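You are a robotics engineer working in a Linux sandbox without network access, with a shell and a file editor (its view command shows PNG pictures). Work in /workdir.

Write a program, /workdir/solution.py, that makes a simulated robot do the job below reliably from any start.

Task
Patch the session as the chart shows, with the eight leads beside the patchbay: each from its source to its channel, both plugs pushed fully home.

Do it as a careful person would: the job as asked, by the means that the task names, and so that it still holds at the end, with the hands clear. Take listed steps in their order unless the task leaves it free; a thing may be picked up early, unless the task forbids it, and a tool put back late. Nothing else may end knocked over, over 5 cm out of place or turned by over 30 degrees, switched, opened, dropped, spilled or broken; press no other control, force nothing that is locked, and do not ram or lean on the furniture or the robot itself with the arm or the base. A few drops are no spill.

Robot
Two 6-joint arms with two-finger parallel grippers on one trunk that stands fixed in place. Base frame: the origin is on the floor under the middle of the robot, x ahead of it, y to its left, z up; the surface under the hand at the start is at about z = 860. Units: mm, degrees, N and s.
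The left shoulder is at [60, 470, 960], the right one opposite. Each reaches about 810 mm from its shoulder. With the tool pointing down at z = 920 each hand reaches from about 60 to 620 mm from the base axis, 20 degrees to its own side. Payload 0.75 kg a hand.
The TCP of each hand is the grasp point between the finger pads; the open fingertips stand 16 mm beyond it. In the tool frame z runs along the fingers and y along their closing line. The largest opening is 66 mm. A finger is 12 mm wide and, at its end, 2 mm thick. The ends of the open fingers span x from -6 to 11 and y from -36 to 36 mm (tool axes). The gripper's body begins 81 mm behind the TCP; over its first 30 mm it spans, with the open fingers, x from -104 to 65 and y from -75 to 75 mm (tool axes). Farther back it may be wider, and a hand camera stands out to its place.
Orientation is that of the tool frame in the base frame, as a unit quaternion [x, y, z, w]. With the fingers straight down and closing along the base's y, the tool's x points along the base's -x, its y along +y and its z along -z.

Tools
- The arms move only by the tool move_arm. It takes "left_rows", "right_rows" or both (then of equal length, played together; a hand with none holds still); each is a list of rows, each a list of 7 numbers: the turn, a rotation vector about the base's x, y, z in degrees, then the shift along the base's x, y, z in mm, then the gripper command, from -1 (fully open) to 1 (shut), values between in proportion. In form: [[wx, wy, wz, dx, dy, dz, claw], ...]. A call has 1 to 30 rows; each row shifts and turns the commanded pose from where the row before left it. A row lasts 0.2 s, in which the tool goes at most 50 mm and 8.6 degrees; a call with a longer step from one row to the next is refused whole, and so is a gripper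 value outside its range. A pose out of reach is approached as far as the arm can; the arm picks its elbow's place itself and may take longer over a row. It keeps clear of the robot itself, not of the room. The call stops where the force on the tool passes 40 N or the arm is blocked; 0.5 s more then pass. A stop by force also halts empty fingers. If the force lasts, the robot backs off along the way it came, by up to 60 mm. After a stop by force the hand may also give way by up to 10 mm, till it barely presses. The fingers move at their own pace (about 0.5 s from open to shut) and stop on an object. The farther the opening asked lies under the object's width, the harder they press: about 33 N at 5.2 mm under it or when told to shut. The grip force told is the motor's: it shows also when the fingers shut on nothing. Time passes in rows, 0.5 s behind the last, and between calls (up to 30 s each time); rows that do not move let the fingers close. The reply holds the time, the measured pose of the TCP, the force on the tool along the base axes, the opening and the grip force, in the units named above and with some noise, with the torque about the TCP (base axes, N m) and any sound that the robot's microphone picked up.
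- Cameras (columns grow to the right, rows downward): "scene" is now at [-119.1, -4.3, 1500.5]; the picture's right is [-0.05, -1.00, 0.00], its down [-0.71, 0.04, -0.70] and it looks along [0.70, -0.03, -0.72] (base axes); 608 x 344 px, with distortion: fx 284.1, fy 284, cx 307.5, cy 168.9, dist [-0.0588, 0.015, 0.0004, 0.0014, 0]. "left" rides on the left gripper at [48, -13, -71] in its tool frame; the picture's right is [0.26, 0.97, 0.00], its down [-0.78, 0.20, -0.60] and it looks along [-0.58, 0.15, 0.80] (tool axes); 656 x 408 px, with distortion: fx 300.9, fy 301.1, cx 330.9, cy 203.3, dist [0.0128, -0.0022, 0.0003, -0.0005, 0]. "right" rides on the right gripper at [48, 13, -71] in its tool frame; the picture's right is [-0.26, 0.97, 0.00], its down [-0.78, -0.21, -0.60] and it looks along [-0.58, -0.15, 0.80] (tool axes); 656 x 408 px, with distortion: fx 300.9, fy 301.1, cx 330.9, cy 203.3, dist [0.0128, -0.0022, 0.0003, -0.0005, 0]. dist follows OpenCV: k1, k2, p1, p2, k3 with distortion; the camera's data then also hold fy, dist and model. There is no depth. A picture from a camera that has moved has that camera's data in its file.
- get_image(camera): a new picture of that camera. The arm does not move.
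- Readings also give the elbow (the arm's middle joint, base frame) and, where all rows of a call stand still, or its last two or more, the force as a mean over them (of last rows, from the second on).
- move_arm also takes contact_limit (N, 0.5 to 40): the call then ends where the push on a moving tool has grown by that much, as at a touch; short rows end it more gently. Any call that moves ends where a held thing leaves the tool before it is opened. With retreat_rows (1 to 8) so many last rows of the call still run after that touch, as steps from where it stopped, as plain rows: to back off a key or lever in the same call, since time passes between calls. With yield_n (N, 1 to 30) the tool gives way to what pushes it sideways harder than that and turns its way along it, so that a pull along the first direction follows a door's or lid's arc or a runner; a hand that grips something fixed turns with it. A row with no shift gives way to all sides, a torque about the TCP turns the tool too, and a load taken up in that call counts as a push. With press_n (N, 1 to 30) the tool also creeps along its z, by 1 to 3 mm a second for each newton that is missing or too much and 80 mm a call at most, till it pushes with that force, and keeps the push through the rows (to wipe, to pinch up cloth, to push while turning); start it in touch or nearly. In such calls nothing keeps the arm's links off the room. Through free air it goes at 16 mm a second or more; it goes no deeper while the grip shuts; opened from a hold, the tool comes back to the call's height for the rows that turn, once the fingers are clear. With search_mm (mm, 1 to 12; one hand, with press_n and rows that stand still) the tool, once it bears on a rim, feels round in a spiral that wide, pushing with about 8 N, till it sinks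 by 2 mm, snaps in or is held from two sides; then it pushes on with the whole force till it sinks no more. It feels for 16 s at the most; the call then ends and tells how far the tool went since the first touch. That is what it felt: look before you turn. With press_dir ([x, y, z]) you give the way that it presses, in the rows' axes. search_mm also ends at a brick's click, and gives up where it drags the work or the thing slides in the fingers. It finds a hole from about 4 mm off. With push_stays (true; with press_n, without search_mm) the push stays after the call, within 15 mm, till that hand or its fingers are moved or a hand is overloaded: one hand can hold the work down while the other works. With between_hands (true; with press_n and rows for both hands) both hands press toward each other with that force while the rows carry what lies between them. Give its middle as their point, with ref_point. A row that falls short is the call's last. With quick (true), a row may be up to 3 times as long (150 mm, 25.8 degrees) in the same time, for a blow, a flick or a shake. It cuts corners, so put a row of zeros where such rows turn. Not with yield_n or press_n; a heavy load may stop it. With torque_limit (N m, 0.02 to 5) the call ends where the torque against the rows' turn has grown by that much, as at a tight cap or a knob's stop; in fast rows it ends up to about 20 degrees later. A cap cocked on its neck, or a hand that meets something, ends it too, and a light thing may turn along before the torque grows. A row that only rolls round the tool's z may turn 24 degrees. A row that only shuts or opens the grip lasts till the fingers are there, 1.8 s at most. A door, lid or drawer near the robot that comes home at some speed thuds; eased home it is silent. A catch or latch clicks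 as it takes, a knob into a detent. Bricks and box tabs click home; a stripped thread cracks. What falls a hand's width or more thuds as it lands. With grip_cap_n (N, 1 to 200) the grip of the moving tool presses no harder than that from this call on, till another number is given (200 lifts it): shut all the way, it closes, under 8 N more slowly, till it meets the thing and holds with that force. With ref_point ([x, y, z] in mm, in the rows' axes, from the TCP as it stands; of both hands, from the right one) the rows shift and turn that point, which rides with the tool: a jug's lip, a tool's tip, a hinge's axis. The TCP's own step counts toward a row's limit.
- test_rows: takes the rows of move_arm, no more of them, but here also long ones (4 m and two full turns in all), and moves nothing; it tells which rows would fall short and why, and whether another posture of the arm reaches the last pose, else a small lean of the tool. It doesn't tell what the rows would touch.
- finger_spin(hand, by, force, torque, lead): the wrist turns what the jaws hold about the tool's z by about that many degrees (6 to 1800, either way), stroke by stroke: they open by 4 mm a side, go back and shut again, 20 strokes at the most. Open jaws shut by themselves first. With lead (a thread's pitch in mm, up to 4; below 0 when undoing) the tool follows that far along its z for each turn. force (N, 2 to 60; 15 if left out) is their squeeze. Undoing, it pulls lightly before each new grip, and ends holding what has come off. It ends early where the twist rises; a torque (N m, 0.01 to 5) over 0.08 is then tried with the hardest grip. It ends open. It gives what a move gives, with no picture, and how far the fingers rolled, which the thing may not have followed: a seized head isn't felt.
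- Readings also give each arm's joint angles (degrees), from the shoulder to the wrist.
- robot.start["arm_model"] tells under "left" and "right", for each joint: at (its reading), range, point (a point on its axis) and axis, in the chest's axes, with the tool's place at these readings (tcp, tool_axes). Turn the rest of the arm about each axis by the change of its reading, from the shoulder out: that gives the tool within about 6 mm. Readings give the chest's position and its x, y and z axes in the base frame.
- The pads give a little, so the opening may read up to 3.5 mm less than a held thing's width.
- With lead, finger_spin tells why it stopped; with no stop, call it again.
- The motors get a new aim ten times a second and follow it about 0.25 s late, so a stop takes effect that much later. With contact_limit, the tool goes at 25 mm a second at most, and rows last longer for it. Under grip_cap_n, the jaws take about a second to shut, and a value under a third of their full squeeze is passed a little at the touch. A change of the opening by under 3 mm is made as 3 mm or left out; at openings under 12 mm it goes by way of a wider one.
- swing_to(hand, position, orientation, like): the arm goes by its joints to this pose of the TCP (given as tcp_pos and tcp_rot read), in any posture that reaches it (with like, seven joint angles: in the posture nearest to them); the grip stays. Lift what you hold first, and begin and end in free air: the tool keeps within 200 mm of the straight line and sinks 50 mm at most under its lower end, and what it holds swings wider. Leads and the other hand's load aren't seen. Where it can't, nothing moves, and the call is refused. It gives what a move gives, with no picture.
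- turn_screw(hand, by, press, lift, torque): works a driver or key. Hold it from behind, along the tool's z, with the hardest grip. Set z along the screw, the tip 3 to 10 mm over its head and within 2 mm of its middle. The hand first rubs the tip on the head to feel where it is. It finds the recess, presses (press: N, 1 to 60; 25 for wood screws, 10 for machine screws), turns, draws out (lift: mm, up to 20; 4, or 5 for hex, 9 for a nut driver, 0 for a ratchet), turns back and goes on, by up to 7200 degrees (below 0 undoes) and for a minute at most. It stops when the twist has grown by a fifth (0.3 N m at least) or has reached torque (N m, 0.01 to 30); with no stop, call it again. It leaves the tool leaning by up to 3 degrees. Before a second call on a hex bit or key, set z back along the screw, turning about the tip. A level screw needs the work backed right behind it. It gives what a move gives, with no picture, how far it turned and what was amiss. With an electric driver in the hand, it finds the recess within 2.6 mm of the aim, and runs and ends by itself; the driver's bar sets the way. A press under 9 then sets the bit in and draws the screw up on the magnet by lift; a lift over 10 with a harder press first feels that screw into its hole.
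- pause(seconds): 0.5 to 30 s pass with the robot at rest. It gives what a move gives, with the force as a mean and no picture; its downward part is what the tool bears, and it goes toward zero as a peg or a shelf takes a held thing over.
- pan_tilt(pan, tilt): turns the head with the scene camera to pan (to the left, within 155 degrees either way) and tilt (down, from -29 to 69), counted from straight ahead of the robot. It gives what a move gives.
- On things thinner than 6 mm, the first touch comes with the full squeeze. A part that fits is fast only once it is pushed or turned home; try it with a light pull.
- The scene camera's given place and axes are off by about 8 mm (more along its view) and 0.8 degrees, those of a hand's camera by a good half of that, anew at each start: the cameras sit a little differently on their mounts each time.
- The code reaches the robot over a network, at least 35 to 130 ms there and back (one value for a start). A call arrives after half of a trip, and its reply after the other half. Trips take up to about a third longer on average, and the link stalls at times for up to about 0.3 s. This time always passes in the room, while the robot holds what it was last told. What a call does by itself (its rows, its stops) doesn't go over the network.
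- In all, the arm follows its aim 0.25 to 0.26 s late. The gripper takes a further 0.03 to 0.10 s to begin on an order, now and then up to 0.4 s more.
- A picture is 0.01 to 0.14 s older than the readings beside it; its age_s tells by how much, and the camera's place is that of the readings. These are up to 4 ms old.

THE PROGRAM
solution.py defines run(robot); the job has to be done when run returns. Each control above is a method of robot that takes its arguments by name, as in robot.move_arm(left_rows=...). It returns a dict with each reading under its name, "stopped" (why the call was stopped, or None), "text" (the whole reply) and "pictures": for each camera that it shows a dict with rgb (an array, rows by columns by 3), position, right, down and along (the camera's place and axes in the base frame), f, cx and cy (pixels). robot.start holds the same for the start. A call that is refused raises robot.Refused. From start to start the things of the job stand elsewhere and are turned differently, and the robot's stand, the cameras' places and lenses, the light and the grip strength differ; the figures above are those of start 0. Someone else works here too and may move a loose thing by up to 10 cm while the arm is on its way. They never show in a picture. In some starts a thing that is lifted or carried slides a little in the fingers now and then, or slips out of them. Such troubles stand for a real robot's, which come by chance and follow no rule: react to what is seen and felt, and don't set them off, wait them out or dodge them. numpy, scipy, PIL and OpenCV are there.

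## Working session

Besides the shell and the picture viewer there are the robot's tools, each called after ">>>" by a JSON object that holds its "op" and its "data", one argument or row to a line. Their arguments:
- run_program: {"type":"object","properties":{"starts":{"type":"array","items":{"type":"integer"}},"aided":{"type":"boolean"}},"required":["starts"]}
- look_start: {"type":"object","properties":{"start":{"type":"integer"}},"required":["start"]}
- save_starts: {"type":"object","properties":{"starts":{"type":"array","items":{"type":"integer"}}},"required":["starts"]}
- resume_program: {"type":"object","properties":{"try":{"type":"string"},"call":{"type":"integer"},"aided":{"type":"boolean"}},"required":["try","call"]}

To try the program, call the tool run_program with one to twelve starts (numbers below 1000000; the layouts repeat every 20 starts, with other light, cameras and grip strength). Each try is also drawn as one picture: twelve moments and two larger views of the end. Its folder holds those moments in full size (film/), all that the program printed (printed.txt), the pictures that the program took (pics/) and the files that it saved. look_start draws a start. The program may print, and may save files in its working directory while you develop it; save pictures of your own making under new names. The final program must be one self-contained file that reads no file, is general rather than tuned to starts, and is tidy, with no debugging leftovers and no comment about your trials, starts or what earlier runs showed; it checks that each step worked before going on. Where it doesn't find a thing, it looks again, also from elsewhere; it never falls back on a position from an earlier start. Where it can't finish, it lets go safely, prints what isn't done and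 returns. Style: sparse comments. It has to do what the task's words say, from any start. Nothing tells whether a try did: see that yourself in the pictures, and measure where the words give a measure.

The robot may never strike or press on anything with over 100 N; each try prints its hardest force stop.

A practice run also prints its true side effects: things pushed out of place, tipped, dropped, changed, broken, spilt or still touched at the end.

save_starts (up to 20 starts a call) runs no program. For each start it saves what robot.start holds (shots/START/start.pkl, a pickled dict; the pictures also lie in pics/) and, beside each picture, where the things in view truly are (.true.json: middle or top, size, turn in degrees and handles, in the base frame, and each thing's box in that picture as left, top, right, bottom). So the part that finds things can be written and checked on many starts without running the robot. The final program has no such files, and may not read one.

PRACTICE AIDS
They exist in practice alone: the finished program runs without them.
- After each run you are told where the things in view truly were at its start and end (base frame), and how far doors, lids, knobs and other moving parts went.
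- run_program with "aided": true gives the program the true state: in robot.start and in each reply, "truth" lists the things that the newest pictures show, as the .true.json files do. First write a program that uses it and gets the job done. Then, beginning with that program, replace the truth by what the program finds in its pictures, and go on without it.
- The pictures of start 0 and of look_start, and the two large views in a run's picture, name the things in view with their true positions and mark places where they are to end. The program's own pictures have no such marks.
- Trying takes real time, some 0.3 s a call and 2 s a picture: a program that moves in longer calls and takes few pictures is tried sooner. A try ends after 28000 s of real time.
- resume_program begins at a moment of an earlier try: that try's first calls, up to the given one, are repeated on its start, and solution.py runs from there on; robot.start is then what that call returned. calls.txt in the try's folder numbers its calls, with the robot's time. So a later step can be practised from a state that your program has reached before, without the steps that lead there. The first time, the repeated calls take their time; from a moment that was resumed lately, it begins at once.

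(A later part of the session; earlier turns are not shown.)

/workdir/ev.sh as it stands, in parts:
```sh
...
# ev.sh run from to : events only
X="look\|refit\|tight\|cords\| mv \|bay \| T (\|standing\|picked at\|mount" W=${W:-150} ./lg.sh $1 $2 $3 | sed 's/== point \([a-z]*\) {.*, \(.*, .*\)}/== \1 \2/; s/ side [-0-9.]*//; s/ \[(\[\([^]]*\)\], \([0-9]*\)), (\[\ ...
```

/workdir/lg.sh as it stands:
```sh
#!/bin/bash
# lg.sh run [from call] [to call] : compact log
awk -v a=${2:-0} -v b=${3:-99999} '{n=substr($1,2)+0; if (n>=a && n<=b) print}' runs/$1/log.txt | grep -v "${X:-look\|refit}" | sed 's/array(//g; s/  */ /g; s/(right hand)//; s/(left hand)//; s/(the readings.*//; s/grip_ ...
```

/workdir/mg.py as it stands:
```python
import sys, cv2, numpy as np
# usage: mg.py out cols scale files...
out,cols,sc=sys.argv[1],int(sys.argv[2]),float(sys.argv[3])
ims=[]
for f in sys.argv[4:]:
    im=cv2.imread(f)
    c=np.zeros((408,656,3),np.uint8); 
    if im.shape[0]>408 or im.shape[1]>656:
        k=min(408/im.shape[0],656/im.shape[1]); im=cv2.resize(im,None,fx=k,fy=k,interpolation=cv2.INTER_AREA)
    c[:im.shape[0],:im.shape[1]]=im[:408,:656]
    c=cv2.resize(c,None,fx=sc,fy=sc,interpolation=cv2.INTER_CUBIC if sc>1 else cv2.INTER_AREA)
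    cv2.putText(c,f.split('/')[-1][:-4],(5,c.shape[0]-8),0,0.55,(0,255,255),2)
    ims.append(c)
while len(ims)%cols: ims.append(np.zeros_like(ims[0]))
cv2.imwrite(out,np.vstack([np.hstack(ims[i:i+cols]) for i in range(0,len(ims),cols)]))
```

View /workdir/v/a.png

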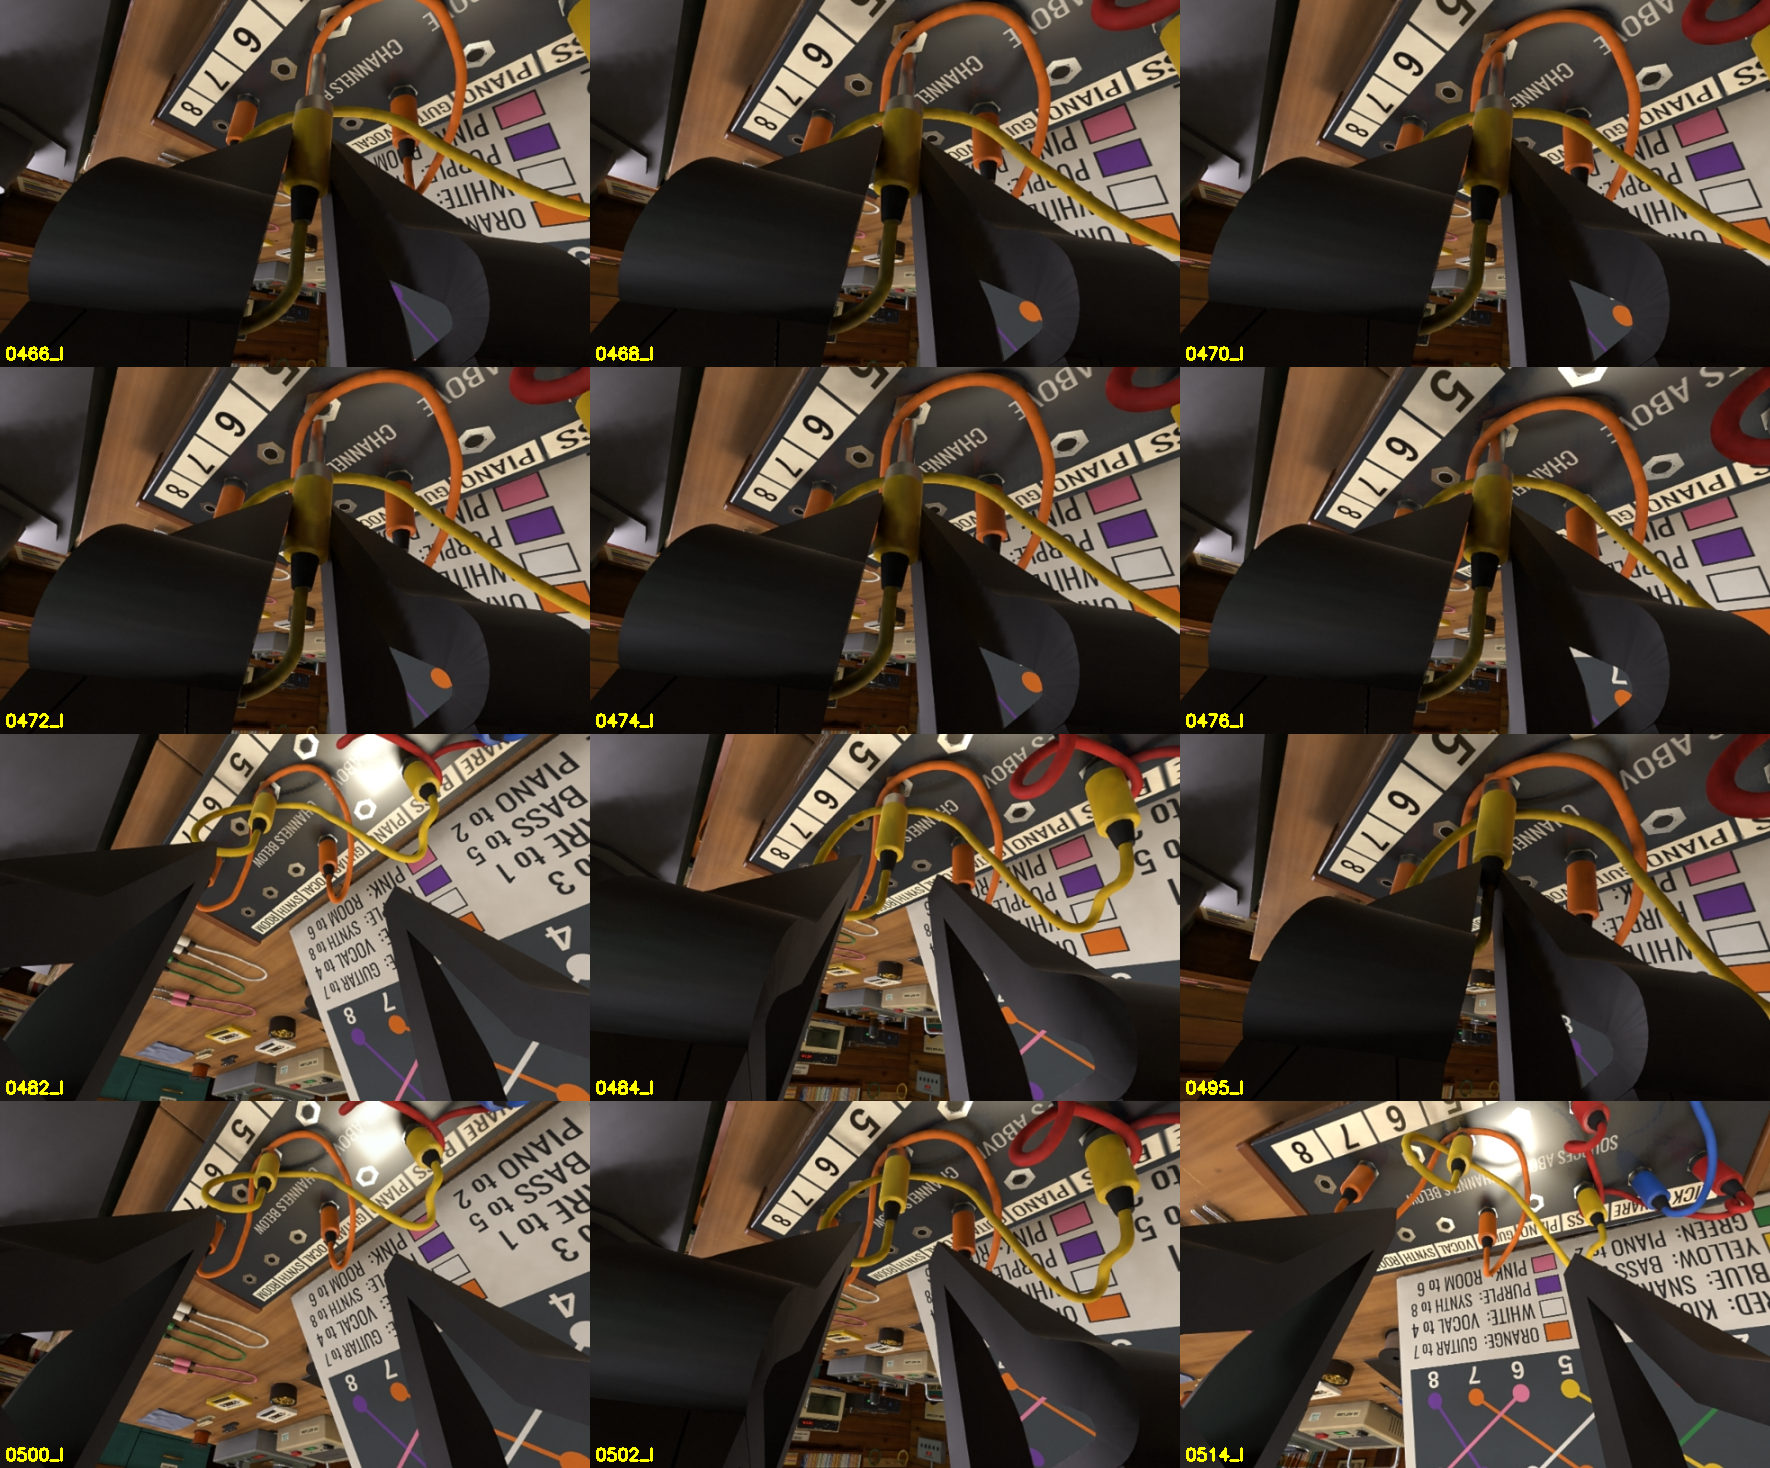

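```bash
cd /workdir && X="look\|refit\|tight\| mv " W=150 ./lg.sh 020_start36 466 582 | sed 's/== point \([a-z]*\) {.*, \(.*, .*\)}/== \1 \2/'
```

```text
[467 530] held [9.2 0. 3.2] angle 22.54 side 0.26 q 0.49 tip [ 22.7 184.2 14.7] [([17, 55, 6], 0), ([12, 199, 47], 25)]
[467 530] route [((S, 3), (S, 3)), ((C, 5), (C, 5))]
[467 530] wound -175.63 112.06 139.17 swing 0.0
[481 545] tug [ 2. -4.6 -4.5]
[482 545] held [8.1 0.2 5.4] angle 26.83 side -0.72 q 0.57 tip [-37.1 -17.4 13. ] [([18, 54, 6], 0), ([-48, -22, 49], 3)]
[482 545] now wound 115.96
[484 546] T (C, 5) tip [-0.3 -1. 19. ] lean [-0.6 -1. ] ([328.0, -10.0, 965.0], 2)
[484 546] cords [(0.65, 10, 0.5), (0.87, 10, 0.5)]
[486 550] T (C, 5) tip [3.6 0.5 8.8] lean [-0.5 -0.7] ([331.0, -9.0, 956.0], 2)
[486 550] cords [(0.83, 10, 1.0)]
[488 554] T (C, 5) tip [0.9 0.3 9.6] lean [-0.5 -0.1] ([329.0, -10.0, 956.0], 1)
[490 556] T (C, 5) tip [-0.7 1. 3.8] lean [-0.5 -0.2] ([327.0, -9.0, 951.0], 1)
[492 557] T (C, 5) tip [-0.3 0.4 -5.8] lean [-0.5 -1.2] ([328.0, -9.0, 941.0], 3)
[496 562] == yellow s3: ye0, c5: ye13
[500 565] standing yellow (C, 5) [-0.3 -0.4 14.5] [-0.1 -0.2] q 0.47 ([328.0, -11.0, 930.0], 1)
[503 568] closed at [ 0.6 -1.2 5. ] gap 6.2
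[505 570] standing yellow (C, 5) [ 0.4 -0. 2.6] [-1.3 -0.1] q 0.48 ([328.0, -11.0, 919.0], 1)
[505 570] pushed [ 1.1 -0.4 8.9] 16 15 False 3.74 [0. 0.]
[507 573] standing yellow (C, 5) [ 0.4 -0.5 1.3] [-1.6 1. ] q 0.47 ([328.0, -11.0, 918.0], 1)
[507 573] pushed [ 1.2 -1.4 4.9] 23 24 False 2.38 [0. 0.]
[509 575] standing yellow (C, 5) [0.2 0. 1.7] [-1.2 0.3] q 0.4 ([328.0, -11.0, 918.0], 1)
[509 575] pushed [ 1.1 -0.7 2. ] 30 35 False 2.76 [0. 0.]
[511 576] standing yellow (C, 5) [ 0.4 -0.3 1.8] [-1.6 0.4] q 0.47 ([328.0, -11.0, 920.0], 1)
[511 576] pushed [ 1. -1.2 2. ] 50 43 True 2.86 [0. 0.]
[518 583] standing yellow (C, 5) [ 0.3 -0.5 3.2] [-0.6 0.8] q 0.45 ([328.0, -11.0, 920.0], 1)
[521 586] picked at [5.6 0.9 9.6]
[524 590] TROUBLE the plug doesnt go home
[527 592] bay [367.6 -4. 910. ] 0.0 0.46 0.46
[527 592] == yellow c7: or0, s3: ye0
[527 592] route [((S, 3), (S, 3)), ((C, 5), (C, 5))]
[527 592] wound 110.51 79.74 -0.74 swing 30.0
[529 594] held [ 6.3 0.2 10.3] angle 30.9 side -0.45 q 0.59 tip [-29.9 -16.4 26.7] [([18, 55, 6], 0), ([-42, -18, 63], 1)]
[529 594] now wound 79.91
[535 598] star [-22. -0. -0.] [ 23.4 13.5 0. 21. -23.4 13.5 -23.4 -13.5 -0. -21. 23.4 -13.5]
[539 608] T (C, 5) tip [ 4.4 1.2 12.1] lean [-0.2 -0.5] ([332.0, -9.0, 959.0], 2)
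[539 608] cords [(0.9, 20, 3.0)]
[541 611] T (C, 5) tip [-1.5 0. 8.4] lean [ 0.1 -0.4] ([326.0, -10.0, 955.0], 2)
[541 611] cords [(0.53, 20, 3.0)]
[543 615] T (C, 5) tip [ 1.2 -0.9 9.3] lean [-0.4 -0.4] ([329.0, -11.0, 956.0], 2)
[545 616] T (C, 5) tip [0.1 0.4 3.7] lean [ 0.1 -0.4] ([328.0, -10.0, 951.0], 2)
[547 618] T (C, 5) tip [ 2.8 -1.6 -1. ] lean [ 0.7 -1.1] ([330.0, -11.0, 946.0], 3)
[549 619] T (C, 5) tip [-1.7 0.3 0.4] lean [-0.6 -0.5] ([326.0, -10.0, 947.0], 2)
[551 620] T (C, 5) tip [ 1. -0.5 -2.4] lean [ 0.3 -0.5] ([328.0, -11.0, 945.0], 2)
[553 621] T (C, 5) tip [-0.5 -0.3 -9. ] lean [-0.4 -0.9] ([327.0, -10.0, 937.0], 1)
[557 626] == yellow s3: ye0, c5: ye10
[561 629] standing yellow (C, 5) [-0.7 -0. 10.9] [ 1.3 -0.4] q 0.49 ([328.0, -11.0, 927.0], 0)
[564 632] closed at [ 0.1 -1.3 5.9] gap 6.2
[566 634] standing yellow (C, 5) [ 0.2 -0.4 2.6] [-0.9 0.1] q 0.45 ([328.0, -11.0, 919.0], 1)
[566 634] pushed [ 1. -0.7 9.2] 16 17 False 3.71 [0. 0.]
[568 636] standing yellow (C, 5) [ 0.5 -0.6 0.8] [-1.9 0.5] q 0.43 ([328.0, -11.0, 917.0], 1)
[568 636] pushed [ 1.3 -0.9 4.5] 23 25 True 0 [0. 0.]
[571 640] == yellow s3: ye0, c5: ye0
[572 640] bay [367.9 -3.6 910. ] 0.0 0.65 0.64
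[572 640] grasp 6.9 14.82 30 [90. 0.]
[574 645] plugs purple [([ 81., 490., -43.]), 179, 0, 0.63), ([ 80., 455., -43.]), -180, 0, 0.62)]
[574 645] grasp 6.9 14.7 30 [90. 0.]
[577 649] picked at [6.1 0.6 9.1]
[579 650] held [ 4.5 0.4 11.5] angle 90.02 side 0.35 q 0.52 tip [ 31.5 491.7 27.4] []
[579 650] == purple s3: ye0, c5: ye0
[579 650] route [((C, 2), (S, 7)), ((C, 6), (C, 8))]
[579 650] pivot 6.44 1 0 [ 24.7 168. -22.5] 20.0
```

```bash
cd /workdir && d=runs/020_start36/im; python3 mg.py v/a.png 3 0.9 $d/0484_l.png $d/0486_l.png $d/0488_l.png $d/0498_l.png $d/0529_l.png $d/0539_l.png $d/0541_l.png $d/0543_l.png $d/0559_l.png;  X="look\|refit\|tight\| mv " W=150 ./lg.sh 020_start36 1040 1115 | sed 's/== point \([a-z]*\) {.*, \(.*, .*\)}/== \1 \2/'
```

```text
[1041 1178] standing red (S, 1) [ 0.3 -0.1 -1.5] [-1. -0.5] q 0.42 ([390.0, 140.0, 916.0], 0)
[1041 1178] standing green (S, 4) [ 1.1 2.8 41.7] [-1. -2.8] q 0.0 ([388.0, 27.0, 916.0], 0)
[1041 1178] standing red (C, 3) [ 0.6 0.1 -1.7] [-1.6 1. ] q 0.2 ([329.0, 65.0, 916.0], 0)
[1041 1178] standing yellow (S, 3) [ 0.9 -0.3 -1.7] [-2.5 0.5] q 0.31 ([389.0, 65.0, 916.0], 0)
[1041 1178] standing blue (S, 2) [ 1.1 -0.7 -2.3] [-3.6 0.1] q 0.2 ([389.0, 102.0, 916.0], 0)
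[1041 1178] standing green (C, 2) [-0.4 -0. -0.1] [ 0.7 -1.3] q 0.46 ([329.0, 103.0, 916.0], 0)
[1041 1178] standing blue (C, 1) [ 0.3 -0.1 -1.8] [-2. -0.6] q 0.44 ([330.0, 141.0, 916.0], 0)
[1041 1178] standing white (C, 4) [-0.7 0.4 20.1] [ 1.4 -0.4] q 0.0 None
[1043 1181] standing green (S, 4) [ 0.6 0.3 -1.4] [-1.4 1.2] q 0.23 ([388.0, 27.0, 916.0], 0)
[1043 1181] standing red (C, 3) [ 0.5 -0. -2. ] [-1.7 -1.7] q 0.39 ([329.0, 65.0, 916.0], 0)
[1043 1181] standing pink (C, 6) [-0.4 0. -1.4] [ 0.2 -1.9] q 0.04 None
[1043 1181] standing white (S, 6) [0.2 0.8 0.4] [-0.8 -3. ] q 0.0 None
[1043 1181] standing yellow (C, 5) [0.8 0.3 2.9] [-0.8 1.6] q 0.23 ([328.0, -11.0, 920.0], 0)
[1043 1181] standing blue (S, 2) [ 0.4 0.3 -1.8] [-1.4 0.3] q 0.06 ([389.0, 102.0, 916.0], 0)
[1043 1181] standing orange (S, 5) [ 0.4 -0.4 -0.8] [-1.4 0.5] q 0.34 ([388.0, -11.0, 916.0], 0)
[1043 1181] standing white (C, 4) [-1.3 -0.4 3.2] [ 3.8 -1. ] q 0.37 None
[1047 1188] standing purple (S, 7) [-0.2 0.1 0.4] [1.5 1.3] q 0.08 None
[1047 1188] standing orange (C, 7) [-0.1 -0.2 -0.7] [-0.5 -0.1] q 0.44 ([327.0, -87.0, 916.0], 0)
[1047 1188] standing green (S, 4) [ 0.9 0.1 -1.7] [-2.2 -1.7] q 0.33 ([388.0, 27.0, 916.0], 0)
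[1047 1188] standing pink (C, 6) [ 0.4 -0.5 -1.9] [-1.8 -0.2] q 0.32 None
[1047 1188] standing white (S, 6) [ 0.1 -0. -0.6] [-0.6 0. ] q 0.23 None
[1047 1188] standing yellow (C, 5) [0.5 0.2 2.9] [-1.2 -0.2] q 0.36 ([328.0, -11.0, 920.0], 0)
[1047 1188] standing purple (C, 8) [ 1.2 -0.1 10.2] [-1.8 0.8] q 0.0 None
[1047 1188] standing pink (S, 8) [ 0.2 -0.5 -1. ] [-1.5 0.3] q 0.39 None
[1049 1191] standing purple (S, 7) [-0.3 -0.3 0.6] [1. 0.8] q 0.24 None
[1049 1191] standing white (S, 6) [ 0.5 0.4 -1.1] [-1.9 0.6] q 0.32 None
[1049 1191] standing purple (C, 8) [ 0.2 -0.3 -1.5] [-1.2 -0.3] q 0.43 None
[1049 1191] unsure {(S, 7), (S, 2)}
[1050 1191] bay [367.5 18.1 910. ] 0.0 0.29 0.27
[1054 1195] standing yellow (C, 5) [-0.4 -0.1 4.4] [ 0.7 -0.7] q 0.29 ([328.0, -11.0, 920.0], 0)
[1057 1199] closed at [-1.4 -0.3 2.3] gap 6.0
[1059 1200] standing yellow (C, 5) [ 0.3 1.6 24.5] [-0.1 -1. ] q 0.01 ([328.0, -10.0, 919.0], 1)
[1059 1200] pushed [-1.7 6.2 6.3] 16 25 False 0 [0. 0.]
[1061 1203] standing yellow (C, 5) [-0.9 4. 3. ] [ 1. -4.7] q 0.05 ([328.0, -11.0, 918.0], 1)
[1061 1203] pushed [-1.7 4.4 2.6] 23 28 False 0 [0. 0.]
[1063 1205] standing yellow (C, 5) [-0.9 4.5 2.2] [-0. -5.1] q 0.05 ([328.0, -11.0, 918.0], 1)
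[1063 1205] pushed [-2.4 4.7 2.7] 28 34 False 0 [0. 0.]
[1066 1209] == point yellow {c1: bl0, s2: bl0, s1: re0, c3: re0, s5: or0, c7: or0, s3: ye0, c5: ye0, s7: pu0, c8: pu0, s6: wh0, c4: wh4, s4: gr0, c2: 
[1067 1209] bay [367.5 -2.5 910. ] 0.0 0.3 0.31
[1071 1212] standing white (C, 4) [-0. -0.4 -0.6] [-0.7 -0.5] q 0.45 None
[1072 1214] == point white {c1: bl0, s2: bl0, s1: re0, c3: re0, s5: or0, c7: or0, s3: ye0, c5: ye0, s7: pu0, c8: pu0, s6: wh0, c4: wh0, s4: gr0, c2: g
[1075 1219] standing red (S, 1) [ 0.1 -0.2 -0.9] [-0.1 -1.1] q 0.39 ([390.0, 140.0, 916.0], 0)
[1075 1219] standing green (S, 4) [-0.4 -0.6 7.1] [0.8 0.9] q 0.0 ([388.0, 27.0, 916.0], 0)
[1075 1219] standing red (C, 3) [ 0.8 -0.4 9.7] [-1.7 0.7] q 0.0 ([329.0, 65.0, 916.0], 0)
[1075 1219] standing yellow (S, 3) [ 0.8 -0.3 -1.8] [-2.2 1.5] q 0.3 ([389.0, 65.0, 916.0], 0)
[1075 1219] standing blue (S, 2) [ 0.4 -0.8 -1. ] [-1.8 1.8] q 0.23 ([389.0, 102.0, 916.0], 0)
[1075 1219] standing green (C, 2) [-0.2 -0.2 -0.6] [-0.1 -1.7] q 0.47 ([329.0, 103.0, 916.0], 0)
[1075 1219] standing blue (C, 1) [ 0.3 -0.1 -1.8] [-1.4 -1.1] q 0.41 ([330.0, 141.0, 916.0], 0)
[1075 1219] standing white (C, 4) [-0.2 -0.4 -0.6] [-0.1 0.2] q 0.01 None
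[1077 1222] standing green (S, 4) [ 0.8 0.2 -1.7] [-2.4 1.2] q 0.25 ([388.0, 27.0, 916.0], 0)
[1077 1222] standing red (C, 3) [ 0.3 -0.1 -1.7] [-1.5 -1.6] q 0.38 ([329.0, 65.0, 916.0], 0)
[1077 1222] standing pink (C, 6) [-0.3 0.4 -2.2] [ 1.3 -0.2] q 0.01 None
[1077 1222] standing white (S, 6) [-0.3 0.4 6.7] [ 1. -0.4] q 0.0 None
[1077 1222] standing yellow (C, 5) [ 0.3 -0.1 3. ] [-0.3 1.1] q 0.2 ([328.0, -11.0, 920.0], 0)
[1077 1222] standing blue (S, 2) [-0. -0.1 -1.2] [ 0.2 -0.1] q 0.04 ([389.0, 102.0, 916.0], 0)
[1077 1222] standing orange (S, 5) [ 0.6 -0.4 -0.9] [-1.4 0.1] q 0.4 ([388.0, -11.0, 916.0], 0)
[1077 1222] standing white (C, 4) [-0.3 -0.2 0.5] [0.7 0.7] q 0.26 None
[1081 1229] standing purple (S, 7) [-0.5 -1.3 -1.3] [1.2 2.8] q 0.07 None
[1081 1229] standing orange (C, 7) [ 0. -0.3 -0.9] [-0.6 0.3] q 0.45 ([327.0, -87.0, 916.0], 0)
[1081 1229] standing green (S, 4) [ 0.8 0.1 -1.3] [-2. -1.6] q 0.33 ([388.0, 27.0, 916.0], 0)
[1081 1229] standing pink (C, 6) [-0.1 -0.8 -0.5] [-0.9 0.1] q 0.33 None
[1081 1229] standing white (S, 6) [ 0. -0.1 -0.1] [-0.3 -0.3] q 0.27 None
[1081 1229] standing yellow (C, 5) [ 0.1 -0.3 3.2] [-0.3 0. ] q 0.42 ([328.0, -11.0, 920.0], 0)
[1081 1229] standing purple (C, 8) [0.8 0.2 9.8] [-1. 0.5] q 0.0 None
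[1081 1229] standing pink (S, 8) [ 0.2 -0.5 -1. ] [-1.6 -0.3] q 0.37 None
[1081 1229] standing white (C, 4) [ 0.3 -0.5 -1.2] [-0.3 0.2] q 0.09 None
[1083 1232] standing purple (S, 7) [ 0.5 -0.1 -1.1] [-1.5 1.2] q 0.27 None
[1083 1232] standing white (S, 6) [ 0.3 0. -1. ] [-0.8 -1.7] q 0.28 None
[1083 1232] standing purple (C, 8) [ 0.4 -0.4 -1.7] [-1.9 -0.2] q 0.42 None
[1083 1232] unsure {(S, 7), (S, 6), (S, 2), (C, 4)}
[1084 1232] bay [368.3 18.4 910. ] 0.0 0.23 0.2
[1088 1236] standing yellow (C, 5) [-0.4 -0.5 3.8] [ 0.4 -0.6] q 0.33 ([328.0, -11.0, 920.0], 0)
[1091 1239] closed at [0.1 1.7 4.3] gap 6.2
[1093 1241] standing yellow (C, 5) [ 0.2 1.4 24.5] [-0.3 -1. ] q 0.01 ([328.0, -11.0, 918.0], 1)
[1093 1241] pushed [0.4 6.5 6.9] 16 22 False 0 [0. 0.]
[1095 1243] standing yellow (C, 5) [-0.9 4.6 1.9] [-0.5 -5.9] q 0.04 ([328.0, -11.0, 918.0], 1)
[1095 1243] pushed [-0.3 5.2 3.8] 23 24 False 0 [0. 0.]
[1097 1246] standing yellow (C, 5) [-1.9 4.2 5.5] [ 1.8 -3.5] q 0.09 ([328.0, -11.0, 920.0], 1)
[1097 1246] pushed [-0.5 4.9 4.3] 30 43 False 0 [0. 0.]
[1100 1250] == point yellow {c1: bl0, s2: bl0, s1: re0, c3: re0, s5: or0, c7: or0, s3: ye0, c5: ye0, s7: pu0, c8: pu0, s6: wh0, c4: wh0, s4: gr0, c2: 
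[1103 1254] standing red (S, 1) [ 0.5 -0.3 -1.4] [-0.9 -1.1] q 0.43 ([390.0, 140.0, 916.0], 0)
[1103 1254] standing green (S, 4) [-0.2 -1.9 45.7] [0.2 1.7] q 0.0 ([388.0, 27.0, 916.0], 0)
[1103 1254] standing red (C, 3) [-0.7 0.1 8.2] [1.8 0.7] q 0.07 ([329.0, 65.0, 916.0], 0)
[1103 1254] standing yellow (S, 3) [ 0.9 -0.1 -1.5] [-2. 1.7] q 0.32 ([389.0, 65.0, 916.0], 0)
[1103 1254] standing blue (S, 2) [-1.2 1.2 -2.3] [ 2.3 -4.7] q 0.17 ([389.0, 102.0, 916.0], 0)
[1103 1254] standing green (C, 2) [ 0.3 -0.2 -1.2] [-1.8 -0.8] q 0.41 ([329.0, 103.0, 916.0], 0)
[1103 1254] standing blue (C, 1) [ 0. -0.1 -1.4] [-1. -1.] q 0.44 ([330.0, 141.0, 916.0], 0)
[1103 1254] standing white (C, 4) [ 0.2 -0.2 23.8] [-0. 0.6] q 0.0 None
[1105 1257] standing green (S, 4) [ 0.5 0.1 -1. ] [-1.1 1. ] q 0.24 ([388.0, 27.0, 916.0], 0)
[1105 1257] standing red (C, 3) [ 0.4 -0. -1.7] [-1.4 -2.3] q 0.39 ([329.0, 65.0, 916.0], 0)
[1105 1257] standing pink (C, 6) [-0.6 -0.4 -2.2] [1.2 0.7] q 0.04 None
[1105 1257] standing white (S, 6) [ 0.3 -0.3 -0.7] [-1.2 0.2] q 0.0 None
[1105 1257] standing yellow (C, 5) [ 0.4 -0.1 3.1] [-0.5 1.2] q 0.24 ([328.0, -11.0, 920.0], 1)
[1105 1257] standing blue (S, 2) [ 0.6 -0.4 -1.8] [-1.5 -1. ] q 0.05 ([389.0, 102.0, 916.0], 0)
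[1105 1257] standing orange (S, 5) [ 0.4 -0.5 -1. ] [-1.3 0.3] q 0.42 ([388.0, -11.0, 916.0], 0)
[1105 1257] standing white (C, 4) [-1.5 -0.5 3.4] [ 4.2 -1. ] q 0.34 None
[1109 1264] standing purple (S, 7) [-0.5 -0.6 -1.3] [1.9 1.9] q 0.08 None
[1109 1264] standing orange (C, 7) [ 0. -0.3 -0.8] [-1. 0.5] q 0.45 ([327.0, -87.0, 916.0], 0)
[1109 1264] standing green (S, 4) [ 0.6 0.1 -1. ] [-0.9 -1.7] q 0.31 ([388.0, 27.0, 916.0], 0)
[1109 1264] standing pink (C, 6) [ 0.5 -0.9 -1.5] [-2. 0.2] q 0.35 None
[1109 1264] standing white (S, 6) [ 0.6 -0.1 -1.1] [-1.9 0.1] q 0.29 None
[1109 1264] standing yellow (C, 5) [ 0.5 -0.3 2.4] [-1.5 0.3] q 0.4 ([328.0, -11.0, 920.0], 1)
[1109 1264] standing purple (C, 8) [ 0.1 0.3 16.9] [-0.1 -0.5] q 0.0 None
[1109 1264] standing pink (S, 8) [-0.1 -0.3 -0.6] [-1. -0.9] q 0.36 None
[1111 1266] standing purple (S, 7) [ 0.1 -0.3 0.1] [0.1 0.9] q 0.26 None
[1111 1266] standing white (S, 6) [ 0.8 -0.1 -1.4] [-2.2 -1.6] q 0.28 None
[1111 1266] standing purple (C, 8) [ 0.2 -0.3 -1.4] [-1. -0.4] q 0.43 None
[1111 1266] unsure {(S, 7), (S, 6), (S, 2)}
[1115 1271] real 9710.13
```

View /workdir/v/a.png

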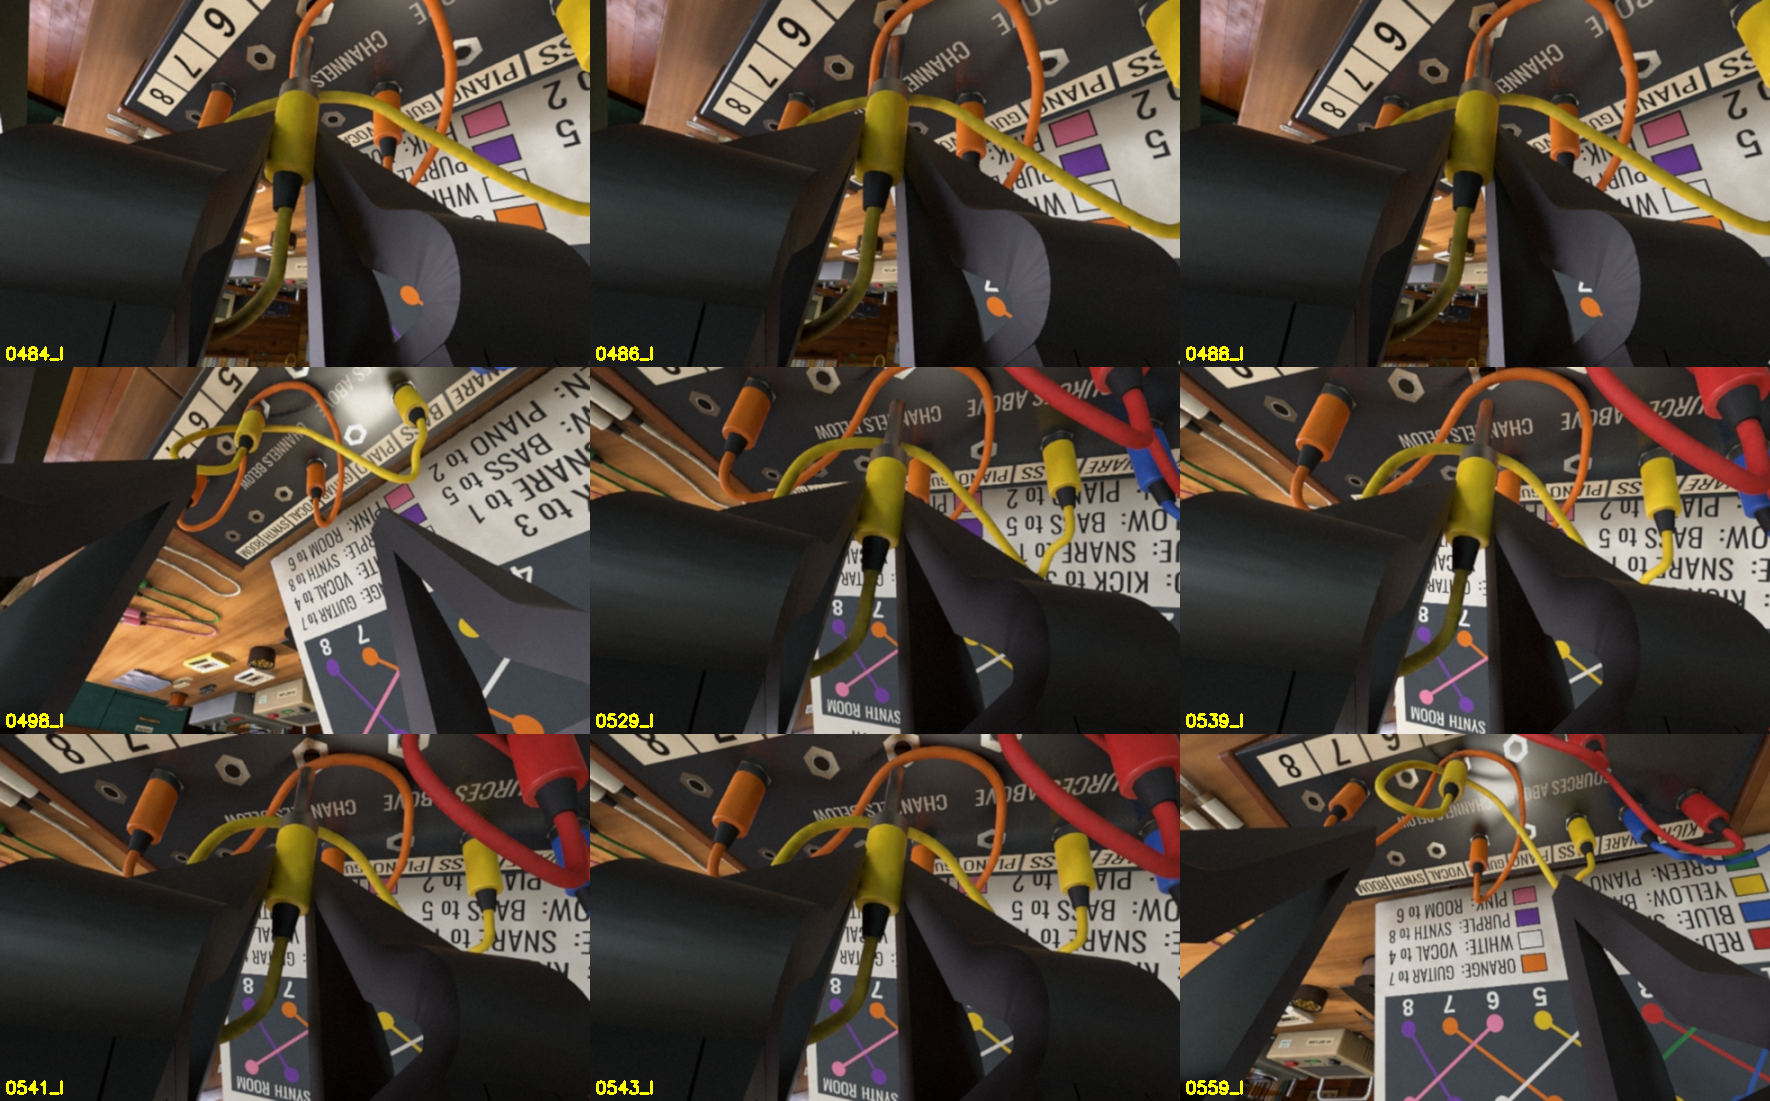

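```bash
cd /workdir && X="look\|refit\|tight\| mv \|bay \| T (" W=130 ./lg.sh 020_start38 1150 1380 | sed 's/== point \([a-z]*\) {.*, \(.*, .*\)}/== \1 \2/; s/ side [-0-9.]*//'
```

```text
[1158 1291] held [ 6. -0.1 7.4] angle 27.81 q 0.6 tip [ -1. -182.5 12.5] []
[1158 1291] route [((S, 8), (S, 8)), ((C, 6), (C, 6))]
[1158 1291] wound 156.31 -78.94 -120.68 swing -30.0
[1171 1302] held [7. 0. 8.1] angle 31.92 q 0.5 tip [-33.8 -58.7 22.8] []
[1171 1302] now wound -80.11
[1173 1304] cords [(0.26, 160, 0.0), (0.14, 80, 3.0)]
[1181 1311] standing pink (C, 6) [ 0. -0. 2.5] [-0.5 -0.4] q 0.43 None
[1181 1311] pushed [-0.3 -0.2 2.7] 16 20 False 3.58 [0. 0.]
[1183 1313] standing pink (C, 6) [ 0.2 -0. 2.2] [-0.4 -0.2] q 0.42 None
[1183 1313] pushed [ 0.5 -0. 1.7] 23 29 False 3.27 [0. 0.]
[1185 1315] standing pink (C, 6) [ 0.1 -0. 2.2] [-0.4 0. ] q 0.43 None
[1185 1315] pushed [ 0.6 -0. 1.6] 27 30 False 3.33 [0. 0.]
[1187 1317] standing pink (C, 6) [-0.2 -0.1 1.9] [ 0.2 -0. ] q 0.42 None
[1187 1317] pushed [0.5 0. 0.9] 30 34 False 2.98 [0. 0.]
[1190 1321] == point pink {s1: re0, c3: re0, c7: or0, s5: or0, s3: ye0, c5: ye0, s7: pu0, c8: pu0, c1: bl0, s2: bl0, s6: wh0, c4: 
[1194 1324] standing pink (C, 6) [-0.1 -0.6 2.8] [-0.1 0.4] q 0.4 None
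[1197 1327] closed at [0. 0.3 3.4] gap 6.3
[1199 1328] standing pink (C, 6) [-0.4 0.3 3.6] [-0.2 -0.3] q 0.42 None
[1199 1328] pushed [1.4 1.1 3.4] 16 27 False 4.74 [0. 0.]
[1201 1330] standing pink (C, 6) [-0.3 0.1 1.1] [-0.4 -0.3] q 0.4 None
[1201 1330] pushed [1.5 0.9 0.5] 22 28 True 2.2 [0. 0.]
[1208 1337] standing pink (C, 6) [-0. -0.5 2.5] [-0.1 0.8] q 0.42 None
[1211 1341] picked at [ 4.7 -0.2 8.7]
[1214 1344] TROUBLE the plug doesnt go home
[1217 1346] == point pink {s1: re0, c3: re0, c7: or0, s5: or0, s3: ye0, c5: ye0, s7: pu0, c8: pu0, c1: bl0, s2: bl0, s6: wh0, c4: 
[1217 1346] route [((S, 8), (S, 8)), ((C, 6), (C, 6))]
[1217 1346] wound -76.09 -76.37 -0.71 swing -30.0
[1219 1347] held [ 4.5 -0.1 8.6] angle 29.43 q 0.54 tip [-29.3 -56.9 23.3] []
[1219 1347] now wound -76.44
[1226 1352] star [22. 0. 0.] [ 12.1 21. -12.1 21. -27. 0. -12.1 -21. 12.1 -21. 27. -0. ]
[1230 1362] cords [(0.72, 40, 8.5)]
[1232 1365] cords [(0.71, 30, 7.0)]
[1246 1379] == point pink {s1: re0, c3: re0, c7: or0, s5: or0, s3: ye0, c5: ye0, s7: pu0, c8: pu0, c1: bl0, s2: bl0, s6: wh0, c4: 
[1250 1383] standing pink (C, 6) [ 0.3 -0.1 11.5] [-0.9 0.1] q 0.47 None
[1253 1386] closed at [0.9 0.6 3.9] gap 6.3
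[1255 1388] standing pink (C, 6) [-0.2 -0.4 2.5] [0. 0.8] q 0.38 None
[1255 1388] pushed [ 0.9 -0.2 5.5] 16 14 False 3.62 [0. 0.]
[1257 1390] standing pink (C, 6) [-0.6 -0.7 2.7] [0.2 0.4] q 0.39 None
[1257 1390] pushed [ 1.5 -0.2 2.1] 23 29 False 3.79 [0. 0.]
[1259 1392] standing pink (C, 6) [-0.6 -0.5 2.8] [0.3 0.6] q 0.4 None
[1259 1392] pushed [1.8 0.1 1.9] 27 33 False 3.93 [0. 0.]
[1261 1393] standing pink (C, 6) [-0.4 -0.4 2.8] [0.1 0.5] q 0.41 None
[1261 1393] pushed [2. 0.3 1.8] 50 43 True 3.91 [0. 0.]
[1268 1400] standing pink (C, 6) [ 0.5 -0.4 1.6] [-1.7 0.9] q 0.43 None
[1271 1403] picked at [ 5. -0.4 8.9]
[1274 1406] TROUBLE the plug doesnt go home
[1277 1408] == point pink {s1: re0, c3: re0, c7: or0, s5: or0, s3: ye0, c5: ye0, s7: pu0, c8: pu0, c1: bl0, s2: bl0, s6: wh0, c4: 
[1277 1408] route [((S, 8), (S, 8)), ((C, 6), (C, 6))]
[1277 1408] wound -76.71 -76.26 0.91 swing -30.0
[1279 1410] held [ 5. -0.2 8.4] angle 30.28 q 0.51 tip [-29.5 -57.4 26.7] []
[1279 1410] now wound -76.27
[1285 1414] star [-22. -0. -0.] [ 0. 21. -23.4 13.5 -23.4 -13.5 -0. -21. 23.4 -13.5 23.4 13.5]
[1289 1423] cords [(0.82, 30, 5.0)]
[1291 1427] cords [(0.65, 30, 6.0)]
[1295 1433] TROUBLE the plug is held back
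[1297 1434] == point pink {s1: re0, c3: re0, c7: or0, s5: or0, s3: ye0, c5: ye0, s7: pu0, c8: pu0, c1: bl0, s2: bl0, s6: wh0, c4: 
[1303 1440] tug [-0.8 4.6 -3.4]
[1304 1441] tug [-2.7 13.6 -5.1]
[1308 1446] TROUBLE the plug has to be gripped anew
[1309 1446] == point pink {s1: re0, c3: re0, c7: or0, s5: or0, s3: ye0, c5: ye0, s7: pu0, c8: pu0, c1: bl0, s2: bl0, s6: wh0, c4: 
[1311 1449] plugs pink [([ 6., -195., -43.]), -8, 0, 0.44)]
[1311 1449] grasp 19.6 8.77 22 [81. 21.9]
[1313 1455] TROUBLE a plug is not where it was
[1315 1457] == point pink {s1: re0, c3: re0, c7: or0, s5: or0, s3: ye0, c5: ye0, s7: pu0, c8: pu0, c1: bl0, s2: bl0, s6: wh0, c4: 
[1342 1497] standing pink (S, 8) [ 0.8 -0.2 1.8] [-1.6 -0.4] q 0.44 None
[1345 1502] picked at [ 3.5 -0.6 6.8]
[1351 1508] TROUBLE a plug doesnt come out
[1352 1508] == point pink {s1: re0, c3: re0, c7: or0, s5: or0, s3: ye0, c5: ye0, s7: pu0, c8: pu0, c1: bl0, s2: bl0, s6: wh0, c4: 
[1360 1520] plugs pink [([ 13., -194., -43.]), -9, 0, 0.5)]
[1360 1520] grasp 15.45 4.08 22 [100. 14.1]
[1362 1525] plugs pink [([ 13., -194., -43.]), -7, 0, 0.5)]
[1362 1525] grasp 15.8 3.69 22 [100. 14.1]
[1365 1530] picked at [ 3.1 -2.8 14.2]
[1368 1532] held [-0.1 -0.3 14.8] angle 99.23 q 0.53 tip [ 66.7 -207.9 24. ] []
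[1368 1532] == point pink {s1: re0, c3: re0, c7: or0, s5: or0, s3: ye0, c5: ye0, s7: pu0, c8: pu0, c1: bl0, s2: bl0, s6: wh0, c4: 
[1368 1532] route [((S, 8), (S, 8)), ((C, 6), (C, 6))]
[1368 1532] pivot 3.74 1 0 [ -56.5 -168.9 -23.5] 20.0
[1375 1542] tug [ 2.3 6.6 -6.5]
[1376 1544] TROUBLE a cord is caught
```

```bash
cd /workdir && d=runs/020_start38/im; python3 mg.py v/a.png 3 0.9 $d/1171_r.png $d/1173_r.png $d/1187_r.png $d/1192_r.png $d/1194_r.png $d/1219_r.png $d/1230_r.png $d/1232_r.png $d/1248_r.png $d/1289_r.png $d/1291_r.png $d/1293_r.png
```

```text
(no output)
```

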